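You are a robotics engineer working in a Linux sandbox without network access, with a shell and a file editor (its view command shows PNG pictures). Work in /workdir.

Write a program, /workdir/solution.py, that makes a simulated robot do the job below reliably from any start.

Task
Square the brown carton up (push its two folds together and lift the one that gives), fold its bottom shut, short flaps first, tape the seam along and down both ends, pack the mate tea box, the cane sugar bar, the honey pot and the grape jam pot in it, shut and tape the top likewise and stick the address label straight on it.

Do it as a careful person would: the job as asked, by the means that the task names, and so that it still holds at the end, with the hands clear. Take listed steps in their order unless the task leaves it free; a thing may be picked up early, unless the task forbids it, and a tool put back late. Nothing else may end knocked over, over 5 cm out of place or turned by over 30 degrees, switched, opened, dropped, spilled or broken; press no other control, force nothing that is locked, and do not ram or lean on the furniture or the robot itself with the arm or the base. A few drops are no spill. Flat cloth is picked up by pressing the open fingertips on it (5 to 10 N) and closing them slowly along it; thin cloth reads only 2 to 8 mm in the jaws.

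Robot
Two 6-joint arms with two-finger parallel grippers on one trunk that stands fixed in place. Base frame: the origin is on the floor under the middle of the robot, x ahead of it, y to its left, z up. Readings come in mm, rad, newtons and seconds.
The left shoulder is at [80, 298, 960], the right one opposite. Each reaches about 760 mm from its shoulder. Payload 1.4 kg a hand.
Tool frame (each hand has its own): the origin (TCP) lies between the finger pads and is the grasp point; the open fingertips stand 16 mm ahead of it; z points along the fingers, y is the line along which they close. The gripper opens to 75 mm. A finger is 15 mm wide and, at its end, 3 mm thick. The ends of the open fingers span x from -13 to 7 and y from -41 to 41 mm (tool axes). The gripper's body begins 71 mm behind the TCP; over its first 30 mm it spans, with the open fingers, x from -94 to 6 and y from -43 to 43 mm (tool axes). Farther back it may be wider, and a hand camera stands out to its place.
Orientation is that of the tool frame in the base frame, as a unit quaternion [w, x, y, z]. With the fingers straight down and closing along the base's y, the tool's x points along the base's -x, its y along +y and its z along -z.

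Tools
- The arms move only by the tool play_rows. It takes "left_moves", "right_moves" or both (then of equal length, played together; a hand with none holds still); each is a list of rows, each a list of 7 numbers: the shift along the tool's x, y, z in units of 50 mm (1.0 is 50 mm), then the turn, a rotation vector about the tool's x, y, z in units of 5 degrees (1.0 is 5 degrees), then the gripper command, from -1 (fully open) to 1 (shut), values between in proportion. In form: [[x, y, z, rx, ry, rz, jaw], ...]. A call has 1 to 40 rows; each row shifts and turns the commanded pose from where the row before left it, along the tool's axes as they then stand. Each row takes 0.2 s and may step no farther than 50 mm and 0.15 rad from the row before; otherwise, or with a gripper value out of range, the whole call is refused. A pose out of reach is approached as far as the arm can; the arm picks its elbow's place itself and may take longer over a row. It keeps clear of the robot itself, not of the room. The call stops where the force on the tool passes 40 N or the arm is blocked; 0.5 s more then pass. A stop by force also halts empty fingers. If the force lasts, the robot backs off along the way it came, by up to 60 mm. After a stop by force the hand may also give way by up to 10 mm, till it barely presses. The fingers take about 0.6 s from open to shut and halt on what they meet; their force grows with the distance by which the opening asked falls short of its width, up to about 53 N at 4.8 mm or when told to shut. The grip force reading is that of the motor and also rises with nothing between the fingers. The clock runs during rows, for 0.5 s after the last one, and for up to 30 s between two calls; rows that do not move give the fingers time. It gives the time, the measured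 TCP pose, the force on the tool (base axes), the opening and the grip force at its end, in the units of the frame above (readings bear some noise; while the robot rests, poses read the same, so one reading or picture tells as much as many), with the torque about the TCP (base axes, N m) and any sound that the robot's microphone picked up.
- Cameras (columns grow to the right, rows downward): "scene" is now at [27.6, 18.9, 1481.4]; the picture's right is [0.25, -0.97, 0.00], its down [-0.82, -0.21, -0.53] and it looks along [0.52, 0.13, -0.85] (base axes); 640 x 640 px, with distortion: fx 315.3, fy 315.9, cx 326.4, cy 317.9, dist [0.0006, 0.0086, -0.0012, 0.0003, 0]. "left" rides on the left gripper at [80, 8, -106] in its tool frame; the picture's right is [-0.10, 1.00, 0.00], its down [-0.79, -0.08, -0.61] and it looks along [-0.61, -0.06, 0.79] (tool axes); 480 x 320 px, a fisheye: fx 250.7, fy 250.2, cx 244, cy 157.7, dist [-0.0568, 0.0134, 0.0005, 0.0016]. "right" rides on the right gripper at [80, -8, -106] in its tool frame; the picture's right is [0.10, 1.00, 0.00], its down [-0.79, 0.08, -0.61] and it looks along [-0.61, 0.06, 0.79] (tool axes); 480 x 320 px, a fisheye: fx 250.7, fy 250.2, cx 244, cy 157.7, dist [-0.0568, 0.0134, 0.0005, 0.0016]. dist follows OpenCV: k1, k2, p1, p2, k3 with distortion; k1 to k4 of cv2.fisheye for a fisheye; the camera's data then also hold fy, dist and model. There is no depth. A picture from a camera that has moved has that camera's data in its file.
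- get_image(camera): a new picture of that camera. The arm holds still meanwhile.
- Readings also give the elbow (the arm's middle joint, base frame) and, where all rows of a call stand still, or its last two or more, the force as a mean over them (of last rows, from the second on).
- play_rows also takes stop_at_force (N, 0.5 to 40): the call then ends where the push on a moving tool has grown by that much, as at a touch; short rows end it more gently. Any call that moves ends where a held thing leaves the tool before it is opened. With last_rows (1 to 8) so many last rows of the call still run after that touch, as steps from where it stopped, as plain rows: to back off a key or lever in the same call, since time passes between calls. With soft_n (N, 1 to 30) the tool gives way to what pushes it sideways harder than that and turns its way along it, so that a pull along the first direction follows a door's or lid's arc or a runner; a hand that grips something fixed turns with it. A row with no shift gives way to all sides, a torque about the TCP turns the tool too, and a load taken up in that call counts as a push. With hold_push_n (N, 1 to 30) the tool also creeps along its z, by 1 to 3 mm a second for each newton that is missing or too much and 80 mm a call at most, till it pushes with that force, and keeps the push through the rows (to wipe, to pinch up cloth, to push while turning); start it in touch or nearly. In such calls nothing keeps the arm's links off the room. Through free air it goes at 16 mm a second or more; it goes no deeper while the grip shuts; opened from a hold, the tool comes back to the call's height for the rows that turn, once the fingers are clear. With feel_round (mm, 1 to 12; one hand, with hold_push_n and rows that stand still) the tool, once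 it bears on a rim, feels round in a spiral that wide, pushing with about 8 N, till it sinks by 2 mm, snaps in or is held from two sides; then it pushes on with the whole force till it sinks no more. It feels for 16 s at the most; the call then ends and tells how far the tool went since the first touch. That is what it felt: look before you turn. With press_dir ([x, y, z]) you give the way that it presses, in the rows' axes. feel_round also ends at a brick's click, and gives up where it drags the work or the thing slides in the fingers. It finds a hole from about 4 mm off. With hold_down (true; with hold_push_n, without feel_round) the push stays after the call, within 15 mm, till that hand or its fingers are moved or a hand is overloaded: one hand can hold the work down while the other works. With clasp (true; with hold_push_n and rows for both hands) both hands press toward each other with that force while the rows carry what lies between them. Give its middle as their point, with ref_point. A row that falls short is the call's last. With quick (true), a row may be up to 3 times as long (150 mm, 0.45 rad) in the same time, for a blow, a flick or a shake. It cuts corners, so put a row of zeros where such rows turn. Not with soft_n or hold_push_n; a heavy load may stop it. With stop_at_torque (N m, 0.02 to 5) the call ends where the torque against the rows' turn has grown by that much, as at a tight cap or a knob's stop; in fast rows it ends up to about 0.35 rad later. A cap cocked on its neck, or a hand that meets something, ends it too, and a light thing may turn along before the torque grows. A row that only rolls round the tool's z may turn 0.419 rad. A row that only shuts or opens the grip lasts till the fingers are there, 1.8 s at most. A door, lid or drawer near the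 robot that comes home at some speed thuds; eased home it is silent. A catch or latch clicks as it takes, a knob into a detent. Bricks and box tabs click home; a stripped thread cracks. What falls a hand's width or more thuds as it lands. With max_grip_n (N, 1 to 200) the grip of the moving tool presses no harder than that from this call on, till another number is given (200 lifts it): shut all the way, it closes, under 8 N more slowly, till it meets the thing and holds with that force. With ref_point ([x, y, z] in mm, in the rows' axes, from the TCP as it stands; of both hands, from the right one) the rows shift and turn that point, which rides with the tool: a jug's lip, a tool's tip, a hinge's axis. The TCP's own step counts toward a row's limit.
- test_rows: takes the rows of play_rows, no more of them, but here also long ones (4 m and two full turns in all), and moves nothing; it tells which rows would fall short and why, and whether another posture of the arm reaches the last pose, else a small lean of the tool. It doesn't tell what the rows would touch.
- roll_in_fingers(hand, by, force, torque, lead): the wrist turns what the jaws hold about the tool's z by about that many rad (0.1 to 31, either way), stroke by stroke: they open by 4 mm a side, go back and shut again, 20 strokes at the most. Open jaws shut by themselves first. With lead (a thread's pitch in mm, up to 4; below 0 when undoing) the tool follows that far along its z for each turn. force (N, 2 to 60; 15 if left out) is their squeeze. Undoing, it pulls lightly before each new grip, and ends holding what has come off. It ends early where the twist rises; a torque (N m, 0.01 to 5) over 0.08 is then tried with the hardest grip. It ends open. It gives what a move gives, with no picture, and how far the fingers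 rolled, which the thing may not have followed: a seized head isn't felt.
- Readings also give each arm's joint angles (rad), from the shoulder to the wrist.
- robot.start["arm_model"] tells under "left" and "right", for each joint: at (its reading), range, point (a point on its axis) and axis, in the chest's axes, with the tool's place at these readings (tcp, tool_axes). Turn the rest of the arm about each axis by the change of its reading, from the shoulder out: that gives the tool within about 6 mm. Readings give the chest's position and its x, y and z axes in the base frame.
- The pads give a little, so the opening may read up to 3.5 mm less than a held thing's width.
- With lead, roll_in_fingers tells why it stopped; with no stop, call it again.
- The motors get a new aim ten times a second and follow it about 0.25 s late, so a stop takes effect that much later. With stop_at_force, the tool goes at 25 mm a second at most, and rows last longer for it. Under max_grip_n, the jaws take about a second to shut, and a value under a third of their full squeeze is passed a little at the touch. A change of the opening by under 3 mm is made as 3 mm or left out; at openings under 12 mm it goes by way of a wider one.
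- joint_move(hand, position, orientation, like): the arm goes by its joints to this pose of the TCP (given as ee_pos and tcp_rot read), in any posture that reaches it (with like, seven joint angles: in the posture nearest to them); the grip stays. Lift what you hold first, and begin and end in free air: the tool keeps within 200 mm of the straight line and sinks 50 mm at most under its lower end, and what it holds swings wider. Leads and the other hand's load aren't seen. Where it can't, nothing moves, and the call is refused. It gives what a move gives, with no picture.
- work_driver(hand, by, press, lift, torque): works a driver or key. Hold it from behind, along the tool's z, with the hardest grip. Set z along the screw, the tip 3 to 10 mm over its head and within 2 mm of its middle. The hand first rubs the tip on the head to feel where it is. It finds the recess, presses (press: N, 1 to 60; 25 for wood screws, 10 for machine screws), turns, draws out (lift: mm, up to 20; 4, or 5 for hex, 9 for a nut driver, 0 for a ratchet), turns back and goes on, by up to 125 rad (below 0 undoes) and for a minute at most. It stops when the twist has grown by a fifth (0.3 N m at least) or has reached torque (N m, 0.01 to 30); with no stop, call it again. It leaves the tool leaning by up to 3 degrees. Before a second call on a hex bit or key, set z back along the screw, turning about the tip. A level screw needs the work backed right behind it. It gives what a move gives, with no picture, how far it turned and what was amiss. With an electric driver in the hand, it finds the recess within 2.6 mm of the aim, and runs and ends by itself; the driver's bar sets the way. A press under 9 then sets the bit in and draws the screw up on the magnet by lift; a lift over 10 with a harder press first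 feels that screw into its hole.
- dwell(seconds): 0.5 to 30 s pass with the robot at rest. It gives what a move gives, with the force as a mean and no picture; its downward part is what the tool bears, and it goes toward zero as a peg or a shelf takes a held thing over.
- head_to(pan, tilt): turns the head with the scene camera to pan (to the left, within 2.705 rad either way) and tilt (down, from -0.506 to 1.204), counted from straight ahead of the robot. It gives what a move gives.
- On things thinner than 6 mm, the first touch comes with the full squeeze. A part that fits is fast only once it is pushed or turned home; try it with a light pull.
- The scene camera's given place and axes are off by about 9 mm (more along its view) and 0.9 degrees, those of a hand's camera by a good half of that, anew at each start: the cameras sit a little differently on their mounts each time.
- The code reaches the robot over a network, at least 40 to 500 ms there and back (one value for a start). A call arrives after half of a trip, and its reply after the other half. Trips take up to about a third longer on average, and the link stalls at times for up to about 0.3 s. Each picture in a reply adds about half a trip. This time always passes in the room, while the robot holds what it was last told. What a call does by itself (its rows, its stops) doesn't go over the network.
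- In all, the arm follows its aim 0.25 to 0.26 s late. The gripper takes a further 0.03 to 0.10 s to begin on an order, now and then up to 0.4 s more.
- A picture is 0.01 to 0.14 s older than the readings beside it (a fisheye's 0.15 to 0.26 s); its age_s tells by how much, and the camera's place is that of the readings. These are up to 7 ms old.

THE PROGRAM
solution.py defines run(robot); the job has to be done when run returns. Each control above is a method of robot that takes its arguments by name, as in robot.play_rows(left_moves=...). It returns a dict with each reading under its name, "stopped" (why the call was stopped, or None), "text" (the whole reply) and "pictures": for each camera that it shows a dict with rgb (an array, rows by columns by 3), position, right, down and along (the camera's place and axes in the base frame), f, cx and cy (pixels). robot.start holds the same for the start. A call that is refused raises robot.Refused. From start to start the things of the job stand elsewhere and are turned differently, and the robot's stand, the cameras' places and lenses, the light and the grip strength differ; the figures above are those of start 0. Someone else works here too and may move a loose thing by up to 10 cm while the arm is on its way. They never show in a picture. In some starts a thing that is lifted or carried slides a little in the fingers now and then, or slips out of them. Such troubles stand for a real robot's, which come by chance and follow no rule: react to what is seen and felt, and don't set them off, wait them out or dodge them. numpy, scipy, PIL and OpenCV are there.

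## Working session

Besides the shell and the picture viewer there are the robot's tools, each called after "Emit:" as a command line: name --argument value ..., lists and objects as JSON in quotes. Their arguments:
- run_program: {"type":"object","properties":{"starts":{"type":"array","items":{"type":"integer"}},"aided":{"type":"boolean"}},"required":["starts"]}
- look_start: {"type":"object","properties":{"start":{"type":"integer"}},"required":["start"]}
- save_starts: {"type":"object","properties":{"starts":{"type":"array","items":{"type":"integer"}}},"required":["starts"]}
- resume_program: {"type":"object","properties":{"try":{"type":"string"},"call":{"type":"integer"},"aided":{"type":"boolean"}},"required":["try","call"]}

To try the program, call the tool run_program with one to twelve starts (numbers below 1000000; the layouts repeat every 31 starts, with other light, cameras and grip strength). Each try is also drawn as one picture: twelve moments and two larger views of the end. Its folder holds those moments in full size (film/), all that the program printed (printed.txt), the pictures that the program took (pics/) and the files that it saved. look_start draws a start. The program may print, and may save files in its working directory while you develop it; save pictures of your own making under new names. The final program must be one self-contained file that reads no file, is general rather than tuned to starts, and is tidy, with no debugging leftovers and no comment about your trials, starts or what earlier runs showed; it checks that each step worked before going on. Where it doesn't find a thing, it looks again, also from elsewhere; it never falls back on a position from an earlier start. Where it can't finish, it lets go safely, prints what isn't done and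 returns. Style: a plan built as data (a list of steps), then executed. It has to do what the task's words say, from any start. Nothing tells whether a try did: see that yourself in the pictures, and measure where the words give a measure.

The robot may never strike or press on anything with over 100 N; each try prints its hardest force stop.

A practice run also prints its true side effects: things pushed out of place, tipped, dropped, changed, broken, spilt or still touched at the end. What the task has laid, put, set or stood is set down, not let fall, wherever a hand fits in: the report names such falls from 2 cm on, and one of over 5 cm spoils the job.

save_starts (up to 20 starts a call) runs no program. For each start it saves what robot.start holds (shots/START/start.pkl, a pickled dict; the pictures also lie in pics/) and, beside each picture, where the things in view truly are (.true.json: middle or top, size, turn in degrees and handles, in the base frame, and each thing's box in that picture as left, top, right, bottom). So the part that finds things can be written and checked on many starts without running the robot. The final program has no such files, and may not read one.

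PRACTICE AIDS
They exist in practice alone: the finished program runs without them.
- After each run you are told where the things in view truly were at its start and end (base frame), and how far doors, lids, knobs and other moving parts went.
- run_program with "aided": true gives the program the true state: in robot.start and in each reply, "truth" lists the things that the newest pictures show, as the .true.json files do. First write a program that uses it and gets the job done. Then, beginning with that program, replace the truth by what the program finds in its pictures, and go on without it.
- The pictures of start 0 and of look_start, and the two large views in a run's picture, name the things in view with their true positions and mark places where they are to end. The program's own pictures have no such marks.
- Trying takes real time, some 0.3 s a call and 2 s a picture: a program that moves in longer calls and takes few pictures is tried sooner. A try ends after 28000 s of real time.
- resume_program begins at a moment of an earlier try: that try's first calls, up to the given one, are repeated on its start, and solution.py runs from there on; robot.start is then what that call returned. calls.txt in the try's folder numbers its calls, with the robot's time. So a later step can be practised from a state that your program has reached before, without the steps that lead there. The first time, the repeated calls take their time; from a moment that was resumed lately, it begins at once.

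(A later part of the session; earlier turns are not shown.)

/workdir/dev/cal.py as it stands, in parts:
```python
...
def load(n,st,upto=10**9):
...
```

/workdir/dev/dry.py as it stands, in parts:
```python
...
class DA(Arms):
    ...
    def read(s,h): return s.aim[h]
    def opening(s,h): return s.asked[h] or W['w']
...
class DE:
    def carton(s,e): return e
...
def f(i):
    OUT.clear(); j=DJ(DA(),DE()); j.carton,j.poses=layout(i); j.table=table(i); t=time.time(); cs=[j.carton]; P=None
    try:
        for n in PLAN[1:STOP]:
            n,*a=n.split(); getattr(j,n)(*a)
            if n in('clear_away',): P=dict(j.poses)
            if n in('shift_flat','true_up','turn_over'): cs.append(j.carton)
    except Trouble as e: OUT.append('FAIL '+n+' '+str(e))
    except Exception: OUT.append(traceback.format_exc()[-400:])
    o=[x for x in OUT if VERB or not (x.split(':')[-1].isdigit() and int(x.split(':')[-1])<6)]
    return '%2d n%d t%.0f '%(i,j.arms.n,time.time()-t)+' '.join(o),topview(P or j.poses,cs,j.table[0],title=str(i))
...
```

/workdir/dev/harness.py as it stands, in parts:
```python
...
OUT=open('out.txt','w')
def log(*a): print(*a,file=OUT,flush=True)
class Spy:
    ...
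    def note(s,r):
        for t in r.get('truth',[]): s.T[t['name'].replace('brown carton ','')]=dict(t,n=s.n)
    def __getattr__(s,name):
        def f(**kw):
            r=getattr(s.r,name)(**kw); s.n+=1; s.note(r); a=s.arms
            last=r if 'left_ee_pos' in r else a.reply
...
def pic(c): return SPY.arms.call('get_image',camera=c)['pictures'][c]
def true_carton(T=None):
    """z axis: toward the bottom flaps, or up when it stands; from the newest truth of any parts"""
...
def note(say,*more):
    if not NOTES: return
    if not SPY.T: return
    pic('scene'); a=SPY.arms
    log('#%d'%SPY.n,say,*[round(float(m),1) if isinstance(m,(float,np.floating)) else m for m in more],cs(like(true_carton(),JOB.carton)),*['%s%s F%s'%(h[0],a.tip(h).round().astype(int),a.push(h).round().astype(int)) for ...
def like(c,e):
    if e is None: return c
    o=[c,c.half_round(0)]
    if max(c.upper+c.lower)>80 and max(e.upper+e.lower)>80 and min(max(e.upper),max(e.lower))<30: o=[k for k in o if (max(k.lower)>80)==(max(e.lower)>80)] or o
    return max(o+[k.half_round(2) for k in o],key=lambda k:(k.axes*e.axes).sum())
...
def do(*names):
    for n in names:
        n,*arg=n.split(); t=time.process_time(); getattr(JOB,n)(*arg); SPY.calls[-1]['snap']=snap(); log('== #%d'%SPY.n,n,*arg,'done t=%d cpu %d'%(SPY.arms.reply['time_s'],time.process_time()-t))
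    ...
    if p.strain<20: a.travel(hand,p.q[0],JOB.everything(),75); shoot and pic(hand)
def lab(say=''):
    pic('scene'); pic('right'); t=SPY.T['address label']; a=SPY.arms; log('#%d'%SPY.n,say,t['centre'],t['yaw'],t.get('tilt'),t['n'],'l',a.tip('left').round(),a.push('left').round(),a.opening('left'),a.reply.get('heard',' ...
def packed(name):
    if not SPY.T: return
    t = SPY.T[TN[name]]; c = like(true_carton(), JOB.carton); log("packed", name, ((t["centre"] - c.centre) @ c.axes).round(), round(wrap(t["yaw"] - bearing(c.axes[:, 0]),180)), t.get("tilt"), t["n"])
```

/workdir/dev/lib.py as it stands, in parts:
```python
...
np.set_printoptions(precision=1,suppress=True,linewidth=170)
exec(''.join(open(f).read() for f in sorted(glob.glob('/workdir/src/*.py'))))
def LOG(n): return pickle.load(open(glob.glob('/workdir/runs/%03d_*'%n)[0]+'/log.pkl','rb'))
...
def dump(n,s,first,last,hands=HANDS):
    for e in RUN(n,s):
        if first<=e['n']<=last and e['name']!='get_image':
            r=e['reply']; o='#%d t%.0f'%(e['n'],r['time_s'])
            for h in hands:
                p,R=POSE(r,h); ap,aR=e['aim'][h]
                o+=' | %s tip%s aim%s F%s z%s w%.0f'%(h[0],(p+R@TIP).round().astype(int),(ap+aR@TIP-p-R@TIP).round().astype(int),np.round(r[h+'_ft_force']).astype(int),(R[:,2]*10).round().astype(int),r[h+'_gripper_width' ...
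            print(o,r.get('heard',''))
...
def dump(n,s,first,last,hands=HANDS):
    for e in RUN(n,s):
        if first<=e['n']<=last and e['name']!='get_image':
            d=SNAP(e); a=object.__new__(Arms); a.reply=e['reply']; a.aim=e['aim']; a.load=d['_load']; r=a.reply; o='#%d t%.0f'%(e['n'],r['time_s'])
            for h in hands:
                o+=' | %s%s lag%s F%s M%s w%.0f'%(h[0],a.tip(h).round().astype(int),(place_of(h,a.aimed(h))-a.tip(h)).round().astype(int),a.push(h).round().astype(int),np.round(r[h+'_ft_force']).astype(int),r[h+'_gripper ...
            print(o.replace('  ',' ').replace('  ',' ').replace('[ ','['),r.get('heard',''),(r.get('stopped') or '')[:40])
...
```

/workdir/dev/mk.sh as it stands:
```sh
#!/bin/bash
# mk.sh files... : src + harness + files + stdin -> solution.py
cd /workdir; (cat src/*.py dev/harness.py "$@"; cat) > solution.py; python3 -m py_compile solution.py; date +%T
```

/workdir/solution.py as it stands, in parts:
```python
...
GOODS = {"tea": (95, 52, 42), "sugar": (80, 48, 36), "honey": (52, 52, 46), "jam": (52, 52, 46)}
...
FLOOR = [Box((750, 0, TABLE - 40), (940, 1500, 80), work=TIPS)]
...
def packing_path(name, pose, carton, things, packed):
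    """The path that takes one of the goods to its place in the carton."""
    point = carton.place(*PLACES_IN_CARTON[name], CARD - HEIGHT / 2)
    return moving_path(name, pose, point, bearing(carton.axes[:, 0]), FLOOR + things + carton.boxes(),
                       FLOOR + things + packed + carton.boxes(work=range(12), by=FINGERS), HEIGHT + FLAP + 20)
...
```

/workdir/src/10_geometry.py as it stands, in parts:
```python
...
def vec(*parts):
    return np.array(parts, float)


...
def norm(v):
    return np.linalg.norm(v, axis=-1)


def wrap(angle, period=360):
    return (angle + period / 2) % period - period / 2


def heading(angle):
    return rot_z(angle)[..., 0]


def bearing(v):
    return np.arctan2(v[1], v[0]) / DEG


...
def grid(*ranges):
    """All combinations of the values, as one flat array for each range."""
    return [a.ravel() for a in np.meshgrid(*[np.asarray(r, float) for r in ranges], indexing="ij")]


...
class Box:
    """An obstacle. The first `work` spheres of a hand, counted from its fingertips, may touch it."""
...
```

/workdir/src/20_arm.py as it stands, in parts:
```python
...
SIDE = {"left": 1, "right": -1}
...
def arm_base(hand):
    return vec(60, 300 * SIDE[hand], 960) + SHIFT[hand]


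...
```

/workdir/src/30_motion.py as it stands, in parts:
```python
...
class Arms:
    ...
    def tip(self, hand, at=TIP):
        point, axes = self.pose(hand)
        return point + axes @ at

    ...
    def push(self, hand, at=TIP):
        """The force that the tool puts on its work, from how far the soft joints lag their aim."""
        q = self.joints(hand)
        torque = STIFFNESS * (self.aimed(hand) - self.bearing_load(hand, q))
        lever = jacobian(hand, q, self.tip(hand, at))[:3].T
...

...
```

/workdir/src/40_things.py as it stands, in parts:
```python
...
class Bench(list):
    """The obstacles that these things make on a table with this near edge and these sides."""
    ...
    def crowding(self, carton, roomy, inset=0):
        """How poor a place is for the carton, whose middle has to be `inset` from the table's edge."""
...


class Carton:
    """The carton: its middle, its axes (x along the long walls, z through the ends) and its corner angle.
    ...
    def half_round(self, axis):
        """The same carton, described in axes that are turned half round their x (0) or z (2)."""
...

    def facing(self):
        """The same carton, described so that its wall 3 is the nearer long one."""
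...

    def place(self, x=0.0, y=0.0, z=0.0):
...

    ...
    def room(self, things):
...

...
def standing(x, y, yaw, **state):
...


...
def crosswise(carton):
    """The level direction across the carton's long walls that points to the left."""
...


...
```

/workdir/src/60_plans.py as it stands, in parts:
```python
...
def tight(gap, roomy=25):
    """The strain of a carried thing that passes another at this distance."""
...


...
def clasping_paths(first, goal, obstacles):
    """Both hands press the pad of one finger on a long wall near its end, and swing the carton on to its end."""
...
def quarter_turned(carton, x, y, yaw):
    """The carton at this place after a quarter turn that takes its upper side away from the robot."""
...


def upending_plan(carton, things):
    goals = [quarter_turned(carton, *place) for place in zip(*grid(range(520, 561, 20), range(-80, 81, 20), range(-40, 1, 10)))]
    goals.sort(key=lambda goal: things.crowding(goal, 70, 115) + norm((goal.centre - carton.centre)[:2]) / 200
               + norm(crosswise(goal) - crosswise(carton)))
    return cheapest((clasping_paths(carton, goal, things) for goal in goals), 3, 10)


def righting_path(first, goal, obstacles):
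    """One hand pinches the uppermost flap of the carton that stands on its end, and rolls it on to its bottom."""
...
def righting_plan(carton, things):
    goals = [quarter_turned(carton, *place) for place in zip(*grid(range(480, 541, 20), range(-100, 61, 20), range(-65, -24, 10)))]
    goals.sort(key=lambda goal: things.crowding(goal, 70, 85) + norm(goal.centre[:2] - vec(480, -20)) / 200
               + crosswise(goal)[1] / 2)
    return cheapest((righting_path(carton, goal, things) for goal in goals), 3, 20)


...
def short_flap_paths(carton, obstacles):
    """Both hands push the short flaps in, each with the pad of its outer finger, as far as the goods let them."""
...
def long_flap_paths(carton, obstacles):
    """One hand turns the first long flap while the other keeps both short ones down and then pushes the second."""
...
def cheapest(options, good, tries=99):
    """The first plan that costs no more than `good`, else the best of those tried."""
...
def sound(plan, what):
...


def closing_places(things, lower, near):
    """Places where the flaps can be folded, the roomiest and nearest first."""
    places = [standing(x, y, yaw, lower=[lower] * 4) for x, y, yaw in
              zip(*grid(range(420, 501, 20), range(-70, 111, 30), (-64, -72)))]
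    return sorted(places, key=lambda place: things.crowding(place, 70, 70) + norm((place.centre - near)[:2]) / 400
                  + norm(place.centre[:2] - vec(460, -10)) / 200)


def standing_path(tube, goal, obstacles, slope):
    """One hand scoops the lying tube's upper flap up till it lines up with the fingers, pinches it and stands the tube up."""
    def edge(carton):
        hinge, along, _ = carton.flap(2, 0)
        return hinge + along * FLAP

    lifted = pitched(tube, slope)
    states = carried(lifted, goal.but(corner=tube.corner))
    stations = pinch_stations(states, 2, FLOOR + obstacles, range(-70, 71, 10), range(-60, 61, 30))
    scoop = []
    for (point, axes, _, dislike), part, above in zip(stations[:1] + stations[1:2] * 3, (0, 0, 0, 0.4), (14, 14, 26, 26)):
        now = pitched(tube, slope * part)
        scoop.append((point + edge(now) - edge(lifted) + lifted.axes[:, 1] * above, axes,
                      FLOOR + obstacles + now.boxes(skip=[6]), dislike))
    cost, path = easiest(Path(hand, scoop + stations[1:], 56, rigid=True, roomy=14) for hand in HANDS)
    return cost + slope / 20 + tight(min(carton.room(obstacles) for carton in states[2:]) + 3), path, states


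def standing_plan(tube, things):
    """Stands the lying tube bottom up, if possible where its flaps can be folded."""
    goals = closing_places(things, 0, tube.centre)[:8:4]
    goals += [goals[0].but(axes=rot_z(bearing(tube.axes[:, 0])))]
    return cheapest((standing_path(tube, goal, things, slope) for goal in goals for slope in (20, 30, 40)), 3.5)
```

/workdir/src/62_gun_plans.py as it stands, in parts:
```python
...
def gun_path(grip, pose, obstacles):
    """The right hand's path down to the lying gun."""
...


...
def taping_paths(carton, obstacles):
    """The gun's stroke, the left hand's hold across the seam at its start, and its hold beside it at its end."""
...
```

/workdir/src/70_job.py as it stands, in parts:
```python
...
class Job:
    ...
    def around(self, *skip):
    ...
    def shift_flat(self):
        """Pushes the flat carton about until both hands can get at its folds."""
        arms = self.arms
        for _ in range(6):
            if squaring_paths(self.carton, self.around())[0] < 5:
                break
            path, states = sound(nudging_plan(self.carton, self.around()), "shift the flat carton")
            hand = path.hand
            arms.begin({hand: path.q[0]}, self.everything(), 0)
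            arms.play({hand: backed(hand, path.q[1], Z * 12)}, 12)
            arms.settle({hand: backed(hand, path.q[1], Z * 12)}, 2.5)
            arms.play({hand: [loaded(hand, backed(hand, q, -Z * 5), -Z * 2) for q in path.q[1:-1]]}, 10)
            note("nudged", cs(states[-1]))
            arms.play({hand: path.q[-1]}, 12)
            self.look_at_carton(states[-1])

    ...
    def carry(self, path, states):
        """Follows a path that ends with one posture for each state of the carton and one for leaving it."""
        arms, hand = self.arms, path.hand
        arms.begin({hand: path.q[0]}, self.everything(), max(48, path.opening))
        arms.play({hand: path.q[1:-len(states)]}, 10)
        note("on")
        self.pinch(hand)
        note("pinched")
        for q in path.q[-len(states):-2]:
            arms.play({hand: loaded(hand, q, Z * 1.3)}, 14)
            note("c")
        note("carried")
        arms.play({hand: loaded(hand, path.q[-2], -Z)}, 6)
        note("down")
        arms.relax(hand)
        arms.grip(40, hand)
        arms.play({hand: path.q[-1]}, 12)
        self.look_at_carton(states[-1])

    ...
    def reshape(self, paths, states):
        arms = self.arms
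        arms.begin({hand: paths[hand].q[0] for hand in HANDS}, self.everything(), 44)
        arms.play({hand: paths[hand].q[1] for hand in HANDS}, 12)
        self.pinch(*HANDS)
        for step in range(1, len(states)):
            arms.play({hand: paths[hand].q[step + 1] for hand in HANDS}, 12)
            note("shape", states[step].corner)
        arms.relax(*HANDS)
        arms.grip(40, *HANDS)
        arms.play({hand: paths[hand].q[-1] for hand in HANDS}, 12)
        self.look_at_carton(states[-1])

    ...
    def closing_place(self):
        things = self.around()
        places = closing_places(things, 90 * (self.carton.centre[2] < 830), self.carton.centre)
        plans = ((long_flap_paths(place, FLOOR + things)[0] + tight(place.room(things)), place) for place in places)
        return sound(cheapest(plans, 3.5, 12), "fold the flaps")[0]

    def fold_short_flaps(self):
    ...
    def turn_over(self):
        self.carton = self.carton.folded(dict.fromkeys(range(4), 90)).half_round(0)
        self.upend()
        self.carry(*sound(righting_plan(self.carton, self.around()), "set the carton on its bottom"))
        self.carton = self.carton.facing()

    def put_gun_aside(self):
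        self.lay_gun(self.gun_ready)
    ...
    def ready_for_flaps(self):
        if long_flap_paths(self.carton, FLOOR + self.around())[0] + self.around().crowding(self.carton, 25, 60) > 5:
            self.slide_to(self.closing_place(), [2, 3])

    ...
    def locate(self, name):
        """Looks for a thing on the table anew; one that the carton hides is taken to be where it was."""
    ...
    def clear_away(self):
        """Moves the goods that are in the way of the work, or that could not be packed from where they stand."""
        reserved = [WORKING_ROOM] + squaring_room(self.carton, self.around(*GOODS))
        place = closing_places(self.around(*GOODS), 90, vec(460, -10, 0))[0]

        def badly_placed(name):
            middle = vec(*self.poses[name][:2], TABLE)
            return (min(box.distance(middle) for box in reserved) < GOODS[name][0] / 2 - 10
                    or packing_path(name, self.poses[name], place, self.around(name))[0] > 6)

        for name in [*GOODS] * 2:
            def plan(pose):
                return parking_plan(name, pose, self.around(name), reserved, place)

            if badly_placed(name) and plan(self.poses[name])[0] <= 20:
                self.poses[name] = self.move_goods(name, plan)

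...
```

```bash
cd /workdir/dev; python3 - <<'EOF'
s=open('dry.py').read()
s=s.replace("    except Trouble as e: OUT","    except Trouble as e: pickle.dump((j.poses,vars(j.carton),j.table),open(f'/tmp/fail_{i}.pkl','wb')); OUT")
open('dry.py','w').write(s)
EOF
cat >> lib.py <<'EOF'
def failed(i):
    P,c,t=pickle.load(open(f'/tmp/fail_{i}.pkl','rb')); return P,Carton(**c),t
def cs(c): return 'C%s yaw %.0f'%(c.centre.round().astype(int),bearing(c.axes[:,0]) if abs(c.axes[2,0])<.7 else bearing(crosswise(c))-90)
EOF
export OMP_NUM_THREADS=1; python3 dry.py 0 8 9 13 4 10 | cut -c1-100; cat > t9.py <<'EOF'
from lib import *
for i in (0,13,10):
    P,c,t=failed(i); B=Bench(P,*t); print(i,cs(c),P['label'].round(),P['leaflet'])
    for x,y,yaw in ((520,-20,-30),(540,-20,-30),(540,-20,-20),(540,-40,-10),(560,-20,-30),(560,-40,-10),(540,0,-40)):
        cost,p,st=clasping_paths(c,quarter_turned(c,x,y,yaw),B); print('  ',x,y,yaw,'%.0f l %.0f r %.0f room %.0f'%(cost,p['left'].strain,p['right'].strain,min(s.room(B) for s in st)),end=';')
    print()
for i in (8,9,4):
    P,c,t=failed(i); B=Bench({k:v for k,v in P.items() if k!='tea'},*t); print(i,cs(c),{k:v.round() for k,v in P.items()},packing_path('tea',P['tea'],c,B)[0],packing_path('tea',vec(480,400,0),c,[])[0],packing_path('tea',vec(480,400,-45),c,B[-1:])[0])
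EOF
python3 t9.py
```

```text
 0 n162 t32 turncarto:174 FAIL turn_over there is no room or reach to turn the carton over
 8 n200 t38 movetea:21 FAIL pack there is no room or reach to move the tea
 9 n215 t38 movetea:22 FAIL pack there is no room or reach to move the tea
13 n173 t33 turncarto:37 FAIL turn_over there is no room or reach to turn the carton over
 4 n217 t50 movetea:56 FAIL pack there is no room or reach to move the tea
10 n149 t30 turncarto:174 FAIL turn_over there is no room or reach to turn the carton over
0 C[450 -20 868] yaw -28 [633. 322. -31.] [877. -13.  -1.]
   520 -20 -30 174 l 136 r 0 room 158;   540 -20 -30 223 l 173 r 0 room 158;   540 -20 -20 95 l 79 r 1 room 158;   540 -40 -10 40 l 0 r 31 room 158;   560 -20 -30 326 l 247 r 0 room 158;   560 -40 -10 60 l 0 r 49 room 158;   540 0 -40 574 l 444 r 0 room 158;
13 C[450 -45 868] yaw -30 [405. 239. -22.] [744.  88.  -8.]
   520 -20 -30 182 l 141 r 0 room 40;   540 -20 -30 212 l 163 r 0 room 32;   540 -20 -20 148 l 120 r 1 room 57;   540 -40 -10 74 l 31 r 31 room 91;   560 -20 -30 324 l 247 r 0 room 29;   560 -40 -10 95 l 31 r 50 room 90;   540 0 -40 573 l 444 r 0 room 8;
10 C[450 -20 868] yaw -28 [599. 282.  17.] [720.  40.   0.]
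   520 -20 -30 174 l 136 r 0 room 106;   540 -20 -30 223 l 173 r 0 room 86;   540 -20 -20 95 l 79 r 1 room 95;   540 -40 -10 40 l 0 r 31 room 105;   560 -20 -30 326 l 247 r 0 room 66;   560 -40 -10 60 l 0 r 49 room 86;   540 0 -40 574 l 444 r 0 room 80;
8 C[480 -40 792] yaw -45 {'sugar': array([467., 302., -64.]), 'honey': array([ 345., -399.,   40.]), 'label': array([565., 160.,   0.]), 'leaflet': array([ 749., -147.,   -0.]), 'tea': array([355., 384.,  16.]), 'jam': array([ 405., -516.,  -32.]), 'gun': array([ 540., -500.,   40.])} 70.02913843222981 41.82349467442543 41.82349467442543
9 C[500 -20 792] yaw -65 {'sugar': array([481., 406., -27.]), 'label': array([693., 267., -13.]), 'leaflet': array([849., 140.,  -2.]), 'tea': array([630., 418.,  12.]), 'honey': array([ 480., -382.,  -11.]), 'jam': array([ 630., -332.,   -3.]), 'gun': array([ 540., -500.,   40.])} 43.20582659600559 43.19107045029647 43.19107045029647
4 C[480 -80 792] yaw -65 {'tea': array([386., 377., 143.]), 'sugar': array([518., 379., 147.]), 'label': array([486., 195.,  22.]), 'leaflet': array([732., -57.,  19.]), 'honey': array([ 430., -432.,  -20.]), 'jam': array([ 405., -532.,  -34.]), 'gun': array([ 540., -500.,   40.])} 111.25829849359953 111.25829849359953 111.25829849359953
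```

```bash
cd /workdir/dev; cat > t9.py <<'EOF'
from lib import *
from multiprocessing import Pool
B=[Box((2000,0,0),(1,1,1))]
def f(a):
    c=standing(*a,lower=[90]*4); o=''
    for n,p in (('tea',vec(480,400,10)),('sugar',vec(480,400,10)),('honey',vec(480,-350,0)),('jam',vec(480,-350,0))):
        k=packing_path(n,p,c,[])[0]; o+='%d'%min(k,9) if k<20 else '.'
    for k in (short_flap_paths(c,FLOOR)[0],long_flap_paths(c,FLOOR)[0]): o+='abcdefghij'[int(min(k,9))] if k<20 else '_'
    return o
with Pool(2) as p:
    ys=(80,40,0,-40); yaws=(-55,-65,-75,-85)
    print('     '+' | '.join(('yaw %d'%w).ljust(27) for w in yaws))
    for x in (510,480,450,420):
        print(x,' | '.join(' '.join(p.map(f,[(x,y,w) for y in ys])) for w in yaws),flush=True)
def g(a):
    c=standing(*a,upper=[90]*4).half_round(0); t=taping_paths(standing(*a,upper=[87,87,40,48]),FLOOR)[0]
    r=[(clasping_paths(c,quarter_turned(c,a[0]+dx,a[1]+dy,w),B)[0],dx,dy,w) for dx in (0,30) for dy in (0,-30) for w in (-25,-12,0)]
    k,dx,dy,w=min(r); return ('t%d '%min(t,9) if t<20 else 't. ')+('%d/%2d,%3d,%3d'%(min(k,9),dx,dy,w) if k<20 else '.'.ljust(12))
with Pool(2) as p:
    for x in (510,480,450):
        print(x,' | '.join(p.map(g,[(x,y,bearing(vec(x,y,0)-arm_base('left'))+tn) for y in (30,-20,-60) for tn in (6,13)])),flush=True)
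EOF
time OMP_NUM_THREADS=1 python3 t9.py
```

```text
     yaw -55                     | yaw -65                     | yaw -75                     | yaw -85                    
510 11..__ 11..dd ....db ....cc | 11..dd 11..dc ....cb ...2cb | 11..dc 11..cb ....ba ..21ba | 21..ce ....bc ....bb ..20bb
480 11..d_ 11..de 11..cc ...1cb | 11..dd 11..cd 11.1cb ..20bb | 11..bb 11..bc 1120bb ..10ba | 11..be 11.1bc 1121bb ..11bb
450 20..d_ 10.1c_ 1120bc 1111bb | 20..b_ 1020b_ 1110bc 1111bb | 20..bc 1020bc 1111bc 2101bb | 20.2b_ 1121bd 1101bb 1101bb
420 20.1c_ 2020b_ 1011bc 1111bb | 2021b_ 2011b_ 1011b_ 1100bc | 2020bd 2011b_ 1001b_ 1100bc | 2020b_ 2001be 1001bc 1100bc
510 t5 0/ 0,-30,  0 | t. 1/ 0,  0,  0 | t4 1/ 0,  0,  0 | t4 1/ 0,-30,  0 | t4 1/ 0,-30,-12 | t3 1/ 0,  0,  0
480 t4 1/ 0,  0,-12 | t3 0/ 0,  0,  0 | t4 1/ 0,  0,-25 | t3 1/ 0,  0,-25 | t4 1/ 0,  0,-25 | t3 1/ 0,  0,-12
450 t4 1/ 0,  0,-12 | t3 0/ 0,  0,-12 | t4 1/ 0,-30,-25 | t3 1/ 0,-30,-25 | t4 1/ 0,  0,-12 | t3 1/ 0,  0,-12
real	2m44.904s
user	4m55.844s
sys	0m4.981s
```

```bash
cd /workdir; python3 - <<'EOF'
def sub(f,a,b,n=1):
    s=open('/workdir/src/'+f).read(); assert s.count(a)>=1,(f,a); open('/workdir/src/'+f,'w').write(s.replace(a,b) if n==0 else s.replace(a,b,n))
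sub('60_plans.py','''    goals = [quarter_turned(carton, *place) for place in zip(*grid(range(520, 561, 20), range(-80, 81, 20), range(-40, 1, 10)))]
    goals.sort(key=lambda goal: things.crowding(goal, 70, 115) + norm((goal.centre - carton.centre)[:2]) / 200
               + norm(crosswise(goal) - crosswise(carton)))
    return cheapest((clasping_paths(carton, goal, things) for goal in goals), 3, 10)''','''    x, y, _ = carton.centre
    goals = [quarter_turned(carton, *place) for place in zip(*grid((x, x + 15, x + 30), (y, y - 30), (-25, -12, 0)))]
    goals.sort(key=lambda goal: things.crowding(goal, 50, 110) + norm((goal.centre - carton.centre)[:2]) / 100
               + norm(crosswise(goal) - heading(78)))
    return cheapest((clasping_paths(carton, goal, things) for goal in goals), 3, 12)''')
sub('60_plans.py','grid(range(480, 541, 20), range(-100, 61, 20), range(-65, -24, 10))','grid(range(440, 541, 20), range(-100, 61, 20), range(-75, -24, 10))')
sub('60_plans.py','''things.crowding(goal, 70, 85) + norm(goal.centre[:2] - vec(480, -20)) / 200
               + crosswise(goal)[1] / 2)
    return cheapest((righting_path(carton, goal, things) for goal in goals), 3, 20)''','''things.crowding(goal, 50, 85) + norm((goal.centre - carton.centre)[:2]) / 200
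               + crosswise(goal)[1] / 2)
    return cheapest((righting_path(carton, goal, things) for goal in goals), 3, 40)''')
s=open('src/60_plans.py').read()
a=s.index('def closing_places'); b=s.index('def standing_path')
s=s[:a]+'''def closing_places(things, lower):
    """Places where the flaps can be folded, the best first; `lower` is the angle of the flaps that the carton stands on."""
    places = [standing(x, y, yaw, lower=[lower] * 4) for x, y, yaw in
              zip(*grid(range(430, 506, 15), range(-75, 46, 20), (-68, -76) if lower else (-64, -72)))]
    return sorted(places, key=lambda place: things.crowding(place, 50, 70) + norm(place.centre[:2] - vec(450, -15)) / 60
                  + place.axes[0, 0] * bool(lower))


'''+s[b:]
s=s.replace('closing_places(things, 0, tube.centre)','closing_places(things, 0)')
open('src/60_plans.py','w').write(s)
sub('70_job.py','closing_places(self.around(*GOODS), 90, vec(460, -10, 0))','closing_places(self.around(*GOODS), 90)')
sub('70_job.py','''        things = self.around()
        places = closing_places(things, 90 * (self.carton.centre[2] < 830), self.carton.centre)
        plans = ((long_flap_paths(place, FLOOR + things)[0] + tight(place.room(things)), place) for place in places)
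        return sound(cheapest(plans, 3.5, 12), "fold the flaps")[0]
''','''        places = closing_places(self.around(), 90 * (max(self.carton.lower) > 80))
        return sound(cheapest(((self.awkwardness(place), place) for place in places), 4, 12), "fold the flaps")[0]

    def awkwardness(self, place):
        """How hard it is at this place to fold the flaps, and to pack the goods that are still to go in."""
        things = self.around()
        packing = [packing_path(name, vec(480, 380 * SIDE[hand], 0), place, [])[0]
                   for name, hand in (("tea", "left"), ("honey", "right")) if name in self.poses and max(place.lower) > 80]
        return max([long_flap_paths(place, FLOOR + things)[0], *packing]) + things.crowding(place, 25, 55)
''')
sub('70_job.py','''        if long_flap_paths(self.carton, FLOOR + self.around())[0] + self.around().crowding(self.carton, 25, 60) > 5:
''','''        self.carton = self.carton.facing()
        if self.awkwardness(self.carton) > 4.5:
''')
EOF
cd dev; export OMP_NUM_THREADS=1; (python3 dry.py > /tmp/dry.txt 2>&1 &); sleep 560; cut -c1-200 /tmp/dry.txt
```

```text
 0 n386 t45 
 1 n386 t43 
 2 n400 t65 ROUTE(l -4 -4 49)
 3 n392 t62 
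 4 n403 t39 
 5 n372 t34 
 6 n227 t31 movesuga:73 FAIL pack there is no room or reach to move the sugar
 7 n386 t29 
 8 n387 t45 truecartu:6
 9 n413 t40 
10 n373 t53 
11 n400 t45 
12 n400 t41 
13 n408 t62 
14 n400 t36 
15 n400 t59 
16 n373 t53 
17 n400 t48 
18 n386 t57 
19 n401 t51 
20 n387 t46 
21 n386 t49 
22 n405 t61 
```

```bash
cd /workdir; tail -8 /tmp/dry.txt | cut -c1-200; python3 - <<'EOF'
s=open('dev/harness.py').read()
s=s.replace('''        for t in r.get('truth',[]): s.T''','''        for t in r.get('truth',[]):
            o=s.T.get(t['name'])
            if o and 'carton' not in t['name'] and 'centre' in t and np.linalg.norm(np.subtract(t['centre'],o['centre']))>7: log('#%d MOVED'%s.n,t['name'],np.round(o['centre']),'->',np.round(t['centre']),t.get('tilt'),'since',o['n'])
        for t in r.get('truth',[]): s.T''')
a=s.index("def lab("); b=s.index("def packed")
s=s[:a]+'''def lab(say=''):
    if not SPY.T: return
    pic('scene'); t=SPY.T['address label']; a=SPY.arms; c=like(true_carton(),JOB.carton); log('#%d'%SPY.n,'label',((t['centre']-c.centre)@c.axes).round(),round(wrap(t['yaw']+90-bearing(c.axes[:,0]))),t.get('tilt'),t['n'],'l',((a.tip('left')-c.centre)@c.axes).round(),a.push('left').round(),a.opening('left'),a.reply.get('heard',''))
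'''+s[b:]
open('dev/harness.py','w').write(s)
s=open('src/70_job.py').read()
s=s.replace('''        arms = self.arms
        path = gun_path(grip, self.poses["gun"]''','''        arms = self.arms
        self.locate("gun")
        path = gun_path(grip, self.poses["gun"]''')
s=s.replace('''            note("c")
''','').replace('''            note("shape", states[step].corner)
''','')
open('src/70_job.py','w').write(s)
EOF
dev/mk.sh <<'EOF'
def main(a): do(*PLAN)
EOF
```

```text
15 n400 t59 
16 n373 t53 
17 n400 t48 
18 n386 t57 
19 n401 t51 
20 n387 t46 
21 n386 t49 
22 n405 t61 
14:14:26
```

Emit:
run_program --starts '[0,1,5,10,13,17]' --aided true

```text
start 0: the program ran to its end; ended at 129 s after 56 calls; force stops 0; side effects: none; picture: runs/096_start0/film.png
truly, at the start (base frame, mm): mate tea box middle [347.0, 433.0, 761.0], turned -77.0 degrees; brown carton inside top [416.0, 163.0, 818.0], turned -98.0 degrees; cane sugar bar middle [457.0, 488.0, 758.0], turned -33.0 degrees; honey pot middle [359.0, -201.0, 763.0], turned 124.0 degrees; grape jam pot middle [531.0, -196.0, 763.0], turned -28.0 degrees; address label middle [633.0, 322.0, 815.0], turned -121.0 degrees; brown carton back bottom flap middle [352.0, 20.0, 751.0], turned to 0.0 degrees (shut 90.0, open 0.0); brown carton back wall middle [440.0, 8.0, 751.0], turned to 178.0 degrees (shut 90.0, open 0.0); brown carton left bottom flap middle [381.0, 203.0, 748.0], turned to 0.0 degrees (shut 90.0, open 0.0); brown carton front bottom flap middle [373.0, 169.0, 742.0], turned to 0.0 degrees (shut 90.0, open 0.0); brown carton left wall middle [465.0, 192.0, 748.0], turned to 2.0 degrees (shut 90.0, open 0.0); brown carton back top flap middle [528.0, -4.0,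 751.0], turned to 0.0 degrees (shut 90.0, open 0.0); brown carton left top flap middle [550.0, 180.0, 748.0], turned to 0.0 degrees (shut 90.0, open 0.0); brown carton front top flap middle [549.0, 145.0, 742.0], turned to 0.0 degrees (shut 90.0, open 0.0); label feeder middle [655.0, 308.0, 777.0], turned -121.0 degrees
truly, at the end (base frame, mm): brown carton middle [461.0, 157.0, 742.0], turned -98.0 degrees; mate tea box middle [347.0, 433.0, 761.0], turned -77.0 degrees; brown carton inside top [416.0, 163.0, 818.0], turned -98.0 degrees; cane sugar bar middle [457.0, 488.0, 758.0], turned -33.0 degrees; honey pot middle [406.0, -150.0, 763.0], turned 129.0 degrees; grape jam pot middle [531.0, -196.0, 763.0], turned -28.0 degrees; address label middle [633.0, 322.0, 815.0], turned -121.0 degrees; brown carton right bottom flap middle [351.0, -15.0, 744.0], turned to -0.0 degrees (shut 90.0, open 0.0); brown carton right wall middle [436.0, -27.0, 744.0], turned to 2.0 degrees (shut 90.0, open 0.0); brown carton back bottom flap middle [352.0, 20.0, 751.0], turned to 0.0 degrees (shut 90.0, open 0.0); brown carton back wall middle [440.0, 8.0, 751.0], turned to 178.0 degrees (shut 90.0, open 0.0); brown carton back top flap middle [528.0, -4.0, 751.0], turned to 0.0 degrees (shut 90.0, open 0.0); red tape gun middle [501.0, -532.0, 769.0], turned 40.0 degrees; brown carton front bottom flap middle [373.0, 169.0, 742.0], turned to 0.0 degrees (shut 90.0, open 0.0); brown carton front top flap middle [549.0, 145.0, 742.0], turned to 0.0 degrees (shut 90.0, open 0.0); brown carton left bottom flap middle [381.0, 203.0, 748.0], turned to 0.0 degrees (shut 90.0, open 0.0)
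truly, parts that move: brown carton back bottom flap turns from 90 (shut) to 0 (open) degrees: 0 at the start, 0 to 0 on the way, 0 at the end; brown carton back wall turns from 90 (shut) to 0 (open) degrees: 178 at the start, 178 to 178 on the way, 178 at the end; brown carton left bottom flap turns from 90 (shut) to 0 (open) degrees: 0 at the start, 0 to 0 on the way, 0 at the end; brown carton front bottom flap turns from 90 (shut) to 0 (open) degrees: 0 at the start, 0 to 0 on the way, 0 at the end; brown carton left wall turns from 90 (shut) to 0 (open) degrees: 2 at the start, 2 to 2 on the way, 2 at the end; brown carton back top flap turns from 90 (shut) to 0 (open) degrees: 0 at the start, 0 to 0 on the way, 0 at the end; brown carton left top flap turns from 90 (shut) to 0 (open) degrees: 0 at the start, 0 to 0 on the way, 0 at the end; brown carton front top flap turns from 90 (shut) to 0 (open) degrees: 0 at the start, 0 to 0 on the way, 0 at the end
CRASH

start 1: the program ran to its end; ended at 450 s after 223 calls; force stops 0; side effects: farm carton back is still touched; farm carton left bottom is still touched; farm carton back bottom is still touched; farm gun is still touched; picture: runs/096_start1/film.png
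truly, at the start (base frame, mm): mate tea box middle [411.0, 175.0, 761.0], turned 154.0 degrees; brown carton inside top [393.0, -9.0, 818.0], turned -93.0 degrees; cane sugar bar middle [467.0, 360.0, 758.0], turned -156.0 degrees; honey pot middle [390.0, -347.0, 763.0], turned -122.0 degrees; grape jam pot middle [509.0, -345.0, 763.0], turned 87.0 degrees; address label middle [577.0, 238.0, 815.0], turned -81.0 degrees; brown carton back bottom flap middle [340.0, -156.0, 751.0], turned to 0.0 degrees (shut 90.0, open 0.0); brown carton left bottom flap middle [355.0, 28.0, 748.0], turned to 0.0 degrees (shut 90.0, open 0.0); brown carton front bottom flap middle [349.0, -7.0, 742.0], turned to 0.0 degrees (shut 90.0, open 0.0); brown carton back wall middle [429.0, -162.0, 751.0], turned to 178.0 degrees (shut 90.0, open 0.0); brown carton left wall middle [440.0, 23.0, 748.0], turned to 2.0 degrees (shut 90.0, open 0.0); brown carton back top flap middle [518.0, -167.0, 751.0], turned to 0.0 degrees (shut 90.0, open 0.0); brown carton left top flap middle [525.0, 18.0, 748.0], turned to 0.0 degrees (shut 90.0, open 0.0); brown carton front top flap middle [527.0, -17.0, 742.0], turned to 0.0 degrees (shut 90.0, open 0.0); label feeder middle [602.0, 242.0, 777.0], turned -81.0 degrees
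truly, at the end (base frame, mm): brown carton middle [392.0, -93.0, 867.0], turned -26.0 degrees; mate tea box middle [431.0, 478.0, 761.0], turned -154.0 degrees; brown carton inside top [426.0, -24.0, 911.0], turned -26.0 degrees; cane sugar bar middle [467.0, 360.0, 758.0], turned -156.0 degrees; honey pot middle [412.0, -473.0, 763.0], turned -164.0 degrees; grape jam pot middle [509.0, -345.0, 763.0], turned 87.0 degrees; address label middle [577.0, 238.0, 815.0], turned -81.0 degrees; brown carton left bottom flap middle [361.0, 7.0, 912.0], turned to 92.0 degrees (shut 90.0, open 0.0); red tape gun middle [592.0, -61.0, 1049.0], turned -32.0 degrees; brown carton back bottom flap middle [453.0, 24.0, 949.0], turned to 34.1 degrees (shut 90.0, open 0.0); brown carton left wall middle [327.0, 24.0, 866.0], turned to 88.5 degrees (shut 90.0, open 0.0); brown carton back wall middle [463.0, 43.0, 866.0], turned to 91.5 degrees (shut 90.0, open 0.0); brown carton front bottom flap middle [405.0, -66.0, 940.0], turned to 52.6 degrees (shut 90.0, open 0.0); brown carton left top flap middle [327.0, 24.0, 781.0], turned to 0.0 degrees (shut 90.0, open 0.0); brown carton right bottom flap middle [494.0, -57.0, 915.0], turned to 87.1 degrees (shut 90.0, open 0.0); brown carton back top flap middle [463.0, 44.0, 778.0], turned to -1.5 degrees (shut 90.0, open 0.0)
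truly, parts that move: brown carton back bottom flap turns from 90 (shut) to 0 (open) degrees: 0 at the start, -4.2 to 67 on the way, 34.1 at the end; brown carton left bottom flap turns from 90 (shut) to 0 (open) degrees: 0 at the start, -1.9 to 143.5 on the way, 92 at the end; brown carton front bottom flap turns from 90 (shut) to 0 (open) degrees: 0 at the start, -1.5 to 90.3 on the way, 52.6 at the end; brown carton back wall turns from 90 (shut) to 0 (open) degrees: 178 at the start, 45 to 178 on the way, 91.5 at the end; brown carton left wall turns from 90 (shut) to 0 (open) degrees: 2 at the start, 2 to 135 on the way, 88.5 at the end; brown carton back top flap turns from 90 (shut) to 0 (open) degrees: 0 at the start, -2.2 to 1.5 on the way, -1.5 at the end; brown carton left top flap turns from 90 (shut) to 0 (open) degrees: 0 at the start, 0 to 0 on the way, 0 at the end; brown carton front top flap turns from 90 (shut) to 0 (open) degrees: 0 at the start, 0 to 3 on the way, 0.7 at the end
CRASH

start 5: the program ran to its end; ended at 585 s after 262 calls; force stops 0; side effects: farm carton back bottom is still touched; farm gun is still touched; picture: runs/096_start5/film.png
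truly, at the start (base frame, mm): brown carton middle [423.0, -1.0, 742.0], turned -76.0 degrees; mate tea box middle [645.0, 262.0, 761.0], turned -159.0 degrees; brown carton inside top [380.0, -11.0, 818.0], turned -76.0 degrees; cane sugar bar middle [397.0, 318.0, 758.0], turned 39.0 degrees; honey pot middle [362.0, -393.0, 763.0], turned 47.0 degrees; grape jam pot middle [581.0, -316.0, 763.0], turned 133.0 degrees; address label middle [689.0, 104.0, 815.0], turned -81.0 degrees; red tape gun middle [504.0, -516.0, 769.0], turned 2.0 degrees; brown carton right bottom flap middle [385.0, -201.0, 744.0], turned to -0.0 degrees (shut 90.0, open 0.0); brown carton back bottom flap middle [373.0, -167.0, 751.0], turned to 0.0 degrees (shut 90.0, open 0.0); brown carton right wall middle [468.0, -180.0, 744.0], turned to 2.0 degrees (shut 90.0, open 0.0)
truly, at the end (base frame, mm): brown carton middle [411.0, -93.0, 866.0], turned -27.0 degrees; mate tea box middle [583.0, 329.0, 761.0], turned -177.0 degrees; cane sugar bar middle [397.0, 318.0, 758.0], turned 39.0 degrees; grape jam pot middle [637.0, -320.0, 763.0], turned 114.0 degrees; address label middle [689.0, 104.0, 815.0], turned -81.0 degrees; brown carton back bottom flap middle [464.0, 10.0, 917.0], turned to 90.3 degrees (shut 90.0, open 0.0); red tape gun middle [339.0, 51.0, 1027.0], turned -17.0 degrees; brown carton left bottom flap middle [381.0, 9.0, 913.0], turned to 90.0 degrees (shut 90.0, open 0.0); brown carton front bottom flap middle [429.0, -59.0, 917.0], turned to 89.9 degrees (shut 90.0, open 0.0); brown carton left wall middle [347.0, 27.0, 866.0], turned to 89.9 degrees (shut 90.0, open 0.0); brown carton left top flap middle [348.0, 26.0, 781.0], turned to 1.0 degrees (shut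 90.0, open 0.0); brown carton front top flap middle [412.0, -91.0, 778.0], turned to 2.6 degrees (shut 90.0, open 0.0); label feeder middle [715.0, 108.0, 777.0], turned -81.0 degrees
truly, parts that move: brown carton right bottom flap turns from 90 (shut) to 0 (open) degrees: -0 at the start, -0.8 to 138.5 on the way, 90 at the end; brown carton back bottom flap turns from 90 (shut) to 0 (open) degrees: 0 at the start, -2.2 to 90.3 on the way, 90.3 at the end; brown carton right wall turns from 90 (shut) to 0 (open) degrees: 2 at the start, 2 to 135 on the way, 89.9 at the end; brown carton left top flap turns from 90 (shut) to 0 (open) degrees: 0 at the start, 0 to 3.3 on the way, 1 at the end; brown carton left wall turns from 90 (shut) to 0 (open) degrees: 2 at the start, 2 to 135 on the way, 89.9 at the end; brown carton front top flap turns from 90 (shut) to 0 (open) degrees: 0 at the start, 0 to 3.7 on the way, 2.6 at the end; brown carton left bottom flap turns from 90 (shut) to 0 (open) degrees: 0 at the start, 0 to 143.7 on the way, 90 at the end; brown carton front bottom flap turns from 90 (shut) to 0 (open) degrees: 0 at the start, -1.5 to 90.3 on the way, 89.9 at the end
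CRASH

start 10: the program ran to its end; ended at 475 s after 220 calls; force stops 0; side effects: farm carton back bottom is still touched; farm gun is still touched; picture: runs/096_start10/film.png
truly, at the start (base frame, mm): brown carton middle [517.0, 30.0, 742.0], turned -89.0 degrees; mate tea box middle [491.0, 473.0, 761.0], turned 149.0 degrees; brown carton inside top [472.0, 30.0, 818.0], turned -89.0 degrees; cane sugar bar middle [453.0, 306.0, 758.0], turned -35.0 degrees; honey pot middle [399.0, -278.0, 763.0], turned -11.0 degrees; grape jam pot middle [507.0, -296.0, 763.0], turned 139.0 degrees; address label middle [599.0, 282.0, 815.0], turned -73.0 degrees; brown carton back bottom flap middle [430.0, -121.0, 751.0], turned to 0.0 degrees (shut 90.0, open 0.0); brown carton front bottom flap middle [428.0, 29.0, 742.0], turned to 0.0 degrees (shut 90.0, open 0.0); brown carton left bottom flap middle [431.0, 64.0, 748.0], turned to 0.0 degrees (shut 90.0, open 0.0); brown carton back wall middle [519.0, -120.0, 751.0], turned to 178.0 degrees (shut 90.0, open 0.0); brown carton left wall middle [516.0, 65.0, 748.0], turned to 2.0 degrees (shut 90.0, open 0.0); brown carton back top flap middle [608.0, -118.0, 751.0], turned to 0.0 degrees (shut 90.0, open 0.0); brown carton front top flap middle [605.0, 32.0, 742.0], turned to 0.0 degrees (shut 90.0, open 0.0); brown carton left top flap middle [601.0, 67.0, 748.0], turned to 0.0 degrees (shut 90.0, open 0.0)
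truly, at the end (base frame, mm): brown carton middle [413.0, -97.0, 866.0], turned -30.0 degrees; mate tea box middle [491.0, 473.0, 761.0], turned 149.0 degrees; brown carton inside top [451.0, -30.0, 911.0], turned -30.0 degrees; cane sugar bar middle [453.0, 306.0, 758.0], turned -35.0 degrees; honey pot middle [399.0, -278.0, 763.0], turned -11.0 degrees; grape jam pot middle [459.0, -418.0, 763.0], turned 106.0 degrees; address label middle [599.0, 282.0, 815.0], turned -73.0 degrees; brown carton back bottom flap middle [478.0, 3.0, 934.0], turned to 64.6 degrees (shut 90.0, open 0.0); red tape gun middle [258.0, 89.0, 994.0], turned -31.0 degrees; brown carton back wall middle [495.0, 33.0, 866.0], turned to 92.5 degrees (shut 90.0, open 0.0); brown carton right bottom flap middle [519.0, -67.0, 914.0], turned to 89.0 degrees (shut 90.0, open 0.0); brown carton front bottom flap middle [428.0, -72.0, 942.0], turned to 49.7 degrees (shut 90.0, open 0.0); brown carton left bottom flap middle [389.0, 4.0, 914.0], turned to 88.7 degrees (shut 90.0, open 0.0); brown carton left wall middle [357.0, 24.0, 866.0], turned to 87.5 degrees (shut 90.0, open 0.0); brown carton back top flap middle [495.0, 34.0, 778.0], turned to -0.7 degrees (shut 90.0, open 0.0); brown carton right top flap middle [551.0, -88.0, 782.0], turned to -0.0 degrees (shut 90.0, open 0.0)
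truly, parts that move: brown carton back bottom flap turns from 90 (shut) to 0 (open) degrees: 0 at the start, -3.6 to 90.3 on the way, 64.6 at the end; brown carton front bottom flap turns from 90 (shut) to 0 (open) degrees: 0 at the start, -12.3 to 90.3 on the way, 49.7 at the end; brown carton left bottom flap turns from 90 (shut) to 0 (open) degrees: 0 at the start, -0.8 to 141 on the way, 88.7 at the end; brown carton back wall turns from 90 (shut) to 0 (open) degrees: 178 at the start, 45 to 178 on the way, 92.5 at the end; brown carton left wall turns from 90 (shut) to 0 (open) degrees: 2 at the start, 2 to 135 on the way, 87.5 at the end; brown carton back top flap turns from 90 (shut) to 0 (open) degrees: 0 at the start, -3 to 1.8 on the way, -0.7 at the end; brown carton front top flap turns from 90 (shut) to 0 (open) degrees: 0 at the start, 0 to 4.8 on the way, 1.4 at the end; brown carton left top flap turns from 90 (shut) to 0 (open) degrees: 0 at the start, 0 to 0 on the way, 0 at the end
CRASH

start 13: the program ran to its end; ended at 243 s after 108 calls; force stops 1, the hardest at 40 N; side effects: none; picture: runs/096_start13/film.png
truly, at the start (base frame, mm): brown carton middle [398.0, -43.0, 742.0], turned 5.0 degrees; mate tea box middle [384.0, 538.0, 761.0], turned 137.0 degrees; brown carton inside top [401.0, -87.0, 818.0], turned 5.0 degrees; cane sugar bar middle [446.0, 395.0, 758.0], turned 134.0 degrees; honey pot middle [386.0, -247.0, 763.0], turned 178.0 degrees; grape jam pot middle [498.0, -239.0, 763.0], turned 57.0 degrees; address label middle [405.0, 239.0, 815.0], turned -112.0 degrees; label feeder middle [430.0, 229.0, 777.0], turned -112.0 degrees; brown carton left bottom flap middle [369.0, -130.0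, 748.0], turned to 0.0 degrees (shut 90.0, open 0.0); brown carton left wall middle [363.0, -45.0, 748.0], turned to 2.0 degrees (shut 90.0, open 0.0); brown carton front bottom flap middle [405.0, -131.0, 742.0], turned to 0.0 degrees (shut 90.0, open 0.0); brown carton left top flap middle [356.0, 39.0, 748.0], turned to 0.0 degrees (shut 90.0, open 0.0); brown carton front top flap middle [391.0, 46.0, 742.0], turned to 0.0 degrees (shut 90.0, open 0.0); brown carton back bottom flap middle [554.0, -119.0, 751.0], turned to 0.0 degrees (shut 90.0, open 0.0); brown carton back wall middle [547.0, -31.0, 751.0], turned to 178.0 degrees (shut 90.0, open 0.0); brown carton back top flap middle [540.0, 58.0, 751.0], turned to 0.0 degrees (shut 90.0, open 0.0)
truly, at the end (base frame, mm): brown carton inside top [344.0, -18.0, 818.0], turned -52.0 degrees; cane sugar bar middle [446.0, 395.0, 758.0], turned 134.0 degrees; honey pot middle [390.0, -363.0, 763.0], turned 149.0 degrees; grape jam pot middle [541.0, -363.0, 763.0], turned 33.0 degrees; address label middle [405.0, 239.0, 815.0], turned -112.0 degrees; brown carton right wall middle [493.0, -136.0, 744.0], turned to 2.0 degrees (shut 90.0, open 0.0); brown carton left wall middle [357.0, 37.0, 748.0], turned to 2.0 degrees (shut 90.0, open 0.0); brown carton left top flap middle [424.0, 89.0, 748.0], turned to 0.0 degrees (shut 90.0, open 0.0); brown carton right top flap middle [560.0, -84.0, 744.0], turned to -0.1 degrees (shut 90.0, open 0.0); brown carton back wall middle [471.0, -109.0, 751.0], turned to 178.0 degrees (shut 90.0, open 0.0); brown carton right bottom flap middle [426.0, -189.0, 744.0], turned to -0.0 degrees (shut 90.0, open 0.0); label feeder middle [430.0, 229.0, 777.0], turned -112.0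 degrees; brown carton front top flap middle [449.0, 64.0, 742.0], turned to -0.0 degrees (shut 90.0, open 0.0); brown carton back top flap middle [541.0, -54.0, 751.0], turned to 0.3 degrees (shut 90.0, open 0.0); brown carton left bottom flap middle [290.0, -16.0, 748.0], turned to 0.0 degrees (shut 90.0, open 0.0); brown carton back bottom flap middle [402.0, -163.0, 751.0], turned to 0.4 degrees (shut 90.0, open 0.0)
truly, parts that move: brown carton left bottom flap turns from 90 (shut) to 0 (open) degrees: 0 at the start, 0 to 0 on the way, 0 at the end; brown carton left wall turns from 90 (shut) to 0 (open) degrees: 2 at the start, 2 to 2 on the way, 2 at the end; brown carton front bottom flap turns from 90 (shut) to 0 (open) degrees: 0 at the start, 0 to 0 on the way, 0 at the end; brown carton left top flap turns from 90 (shut) to 0 (open) degrees: 0 at the start, 0 to 0 on the way, 0 at the end; brown carton front top flap turns from 90 (shut) to 0 (open) degrees: 0 at the start, 0 to 0 on the way, -0 at the end; brown carton back bottom flap turns from 90 (shut) to 0 (open) degrees: 0 at the start, 0 to 0.4 on the way, 0.4 at the end; brown carton back wall turns from 90 (shut) to 0 (open) degrees: 178 at the start, 178 to 178 on the way, 178 at the end; brown carton back top flap turns from 90 (shut) to 0 (open) degrees: 0 at the start, 0 to 0.5 on the way, 0.3 at the end
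CRASH

start 17: the program ran to its end; ended at 217 s after 137 calls; force stops 0; side effects: farm carton right top is still touched; picture: runs/096_start17/film.png
truly, at the start (base frame, mm): brown carton middle [502.0, 126.0, 742.0], turned -73.0 degrees; mate tea box middle [474.0, 324.0, 761.0], turned -43.0 degrees; brown carton inside top [460.0, 113.0, 818.0], turned -73.0 degrees; cane sugar bar middle [500.0, 505.0, 758.0], turned 80.0 degrees; honey pot middle [414.0, -195.0, 763.0], turned -102.0 degrees; grape jam pot middle [546.0, -199.0, 763.0], turned -103.0 degrees; address label middle [688.0, 361.0, 815.0], turned -68.0 degrees; red tape gun middle [553.0, -316.0, 769.0], turned 2.0 degrees; brown carton right bottom flap middle [475.0, -75.0, 744.0], turned to -0.0 degrees (shut 90.0, open 0.0); brown carton back bottom flap middle [461.0, -43.0, 751.0], turned to 0.0 degrees (shut 90.0, open 0.0)
truly, at the end (base frame, mm): brown carton middle [474.0, 99.0, 742.0], turned -77.0 degrees; mate tea box middle [408.0, 430.0, 761.0], turned 21.0 degrees; brown carton inside top [431.0, 90.0, 818.0], turned -77.0 degrees; cane sugar bar middle [500.0, 505.0, 758.0], turned 80.0 degrees; honey pot middle [487.0, -321.0, 763.0], turned -122.0 degrees; grape jam pot middle [582.0, -320.0, 763.0], turned -105.0 degrees; address label middle [688.0, 361.0, 815.0], turned -68.0 degrees; brown carton right wall middle [505.0, -39.0, 812.0], turned to 66.3 degrees (shut 90.0, open 0.0); brown carton right top flap middle [588.0, -21.0, 811.0], turned to -0.2 degrees (shut 90.0, open 0.0); brown carton left wall middle [457.0, 179.0, 813.0], turned to 66.3 degrees (shut 90.0, open 0.0); brown carton left top flap middle [540.0, 197.0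, 813.0], turned to 1.0 degrees (shut 90.0, open 0.0); brown carton left bottom flap middle [374.0, 160.0, 813.0], turned to 0.1 degrees (shut 90.0, open 0.0); brown carton right bottom flap middle [422.0, -58.0, 811.0], turned to -0.1 degrees (shut 90.0, open 0.0); brown carton back wall middle [487.0, 41.0, 883.0], turned to 113.7 degrees (shut 90.0, open 0.0); brown carton back top flap middle [574.0, 60.0, 883.0], turned to 0.0 degrees (shut 90.0, open 0.0); brown carton front top flap middle [561.0, 119.0, 742.0], turned to 0.2 degrees (shut 90.0, open 0.0)
truly, parts that move: brown carton right bottom flap turns from 90 (shut) to 0 (open) degrees: -0 at the start, -0.1 to -0 on the way, -0.1 at the end; brown carton back bottom flap turns from 90 (shut) to 0 (open) degrees: 0 at the start, 0 to 0 on the way, 0 at the end; brown carton left wall turns from 90 (shut) to 0 (open) degrees: 2 at the start, 2 to 66.3 on the way, 66.3 at the end; brown carton left bottom flap turns from 90 (shut) to 0 (open) degrees: 0 at the start, 0 to 0.1 on the way, 0.1 at the end; brown carton left top flap turns from 90 (shut) to 0 (open) degrees: 0 at the start, 0 to 1 on the way, 1 at the end; brown carton front bottom flap turns from 90 (shut) to 0 (open) degrees: 0 at the start, 0 to 0.9 on the way, 0.9 at the end; brown carton front top flap turns from 90 (shut) to 0 (open) degrees: 0 at the start, 0 to 0.2 on the way, 0.2 at the end; brown carton back wall turns from 90 (shut) to 0 (open) degrees: 178 at the start, 113.7 to 178 on the way, 113.7 at the end
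CRASH
```

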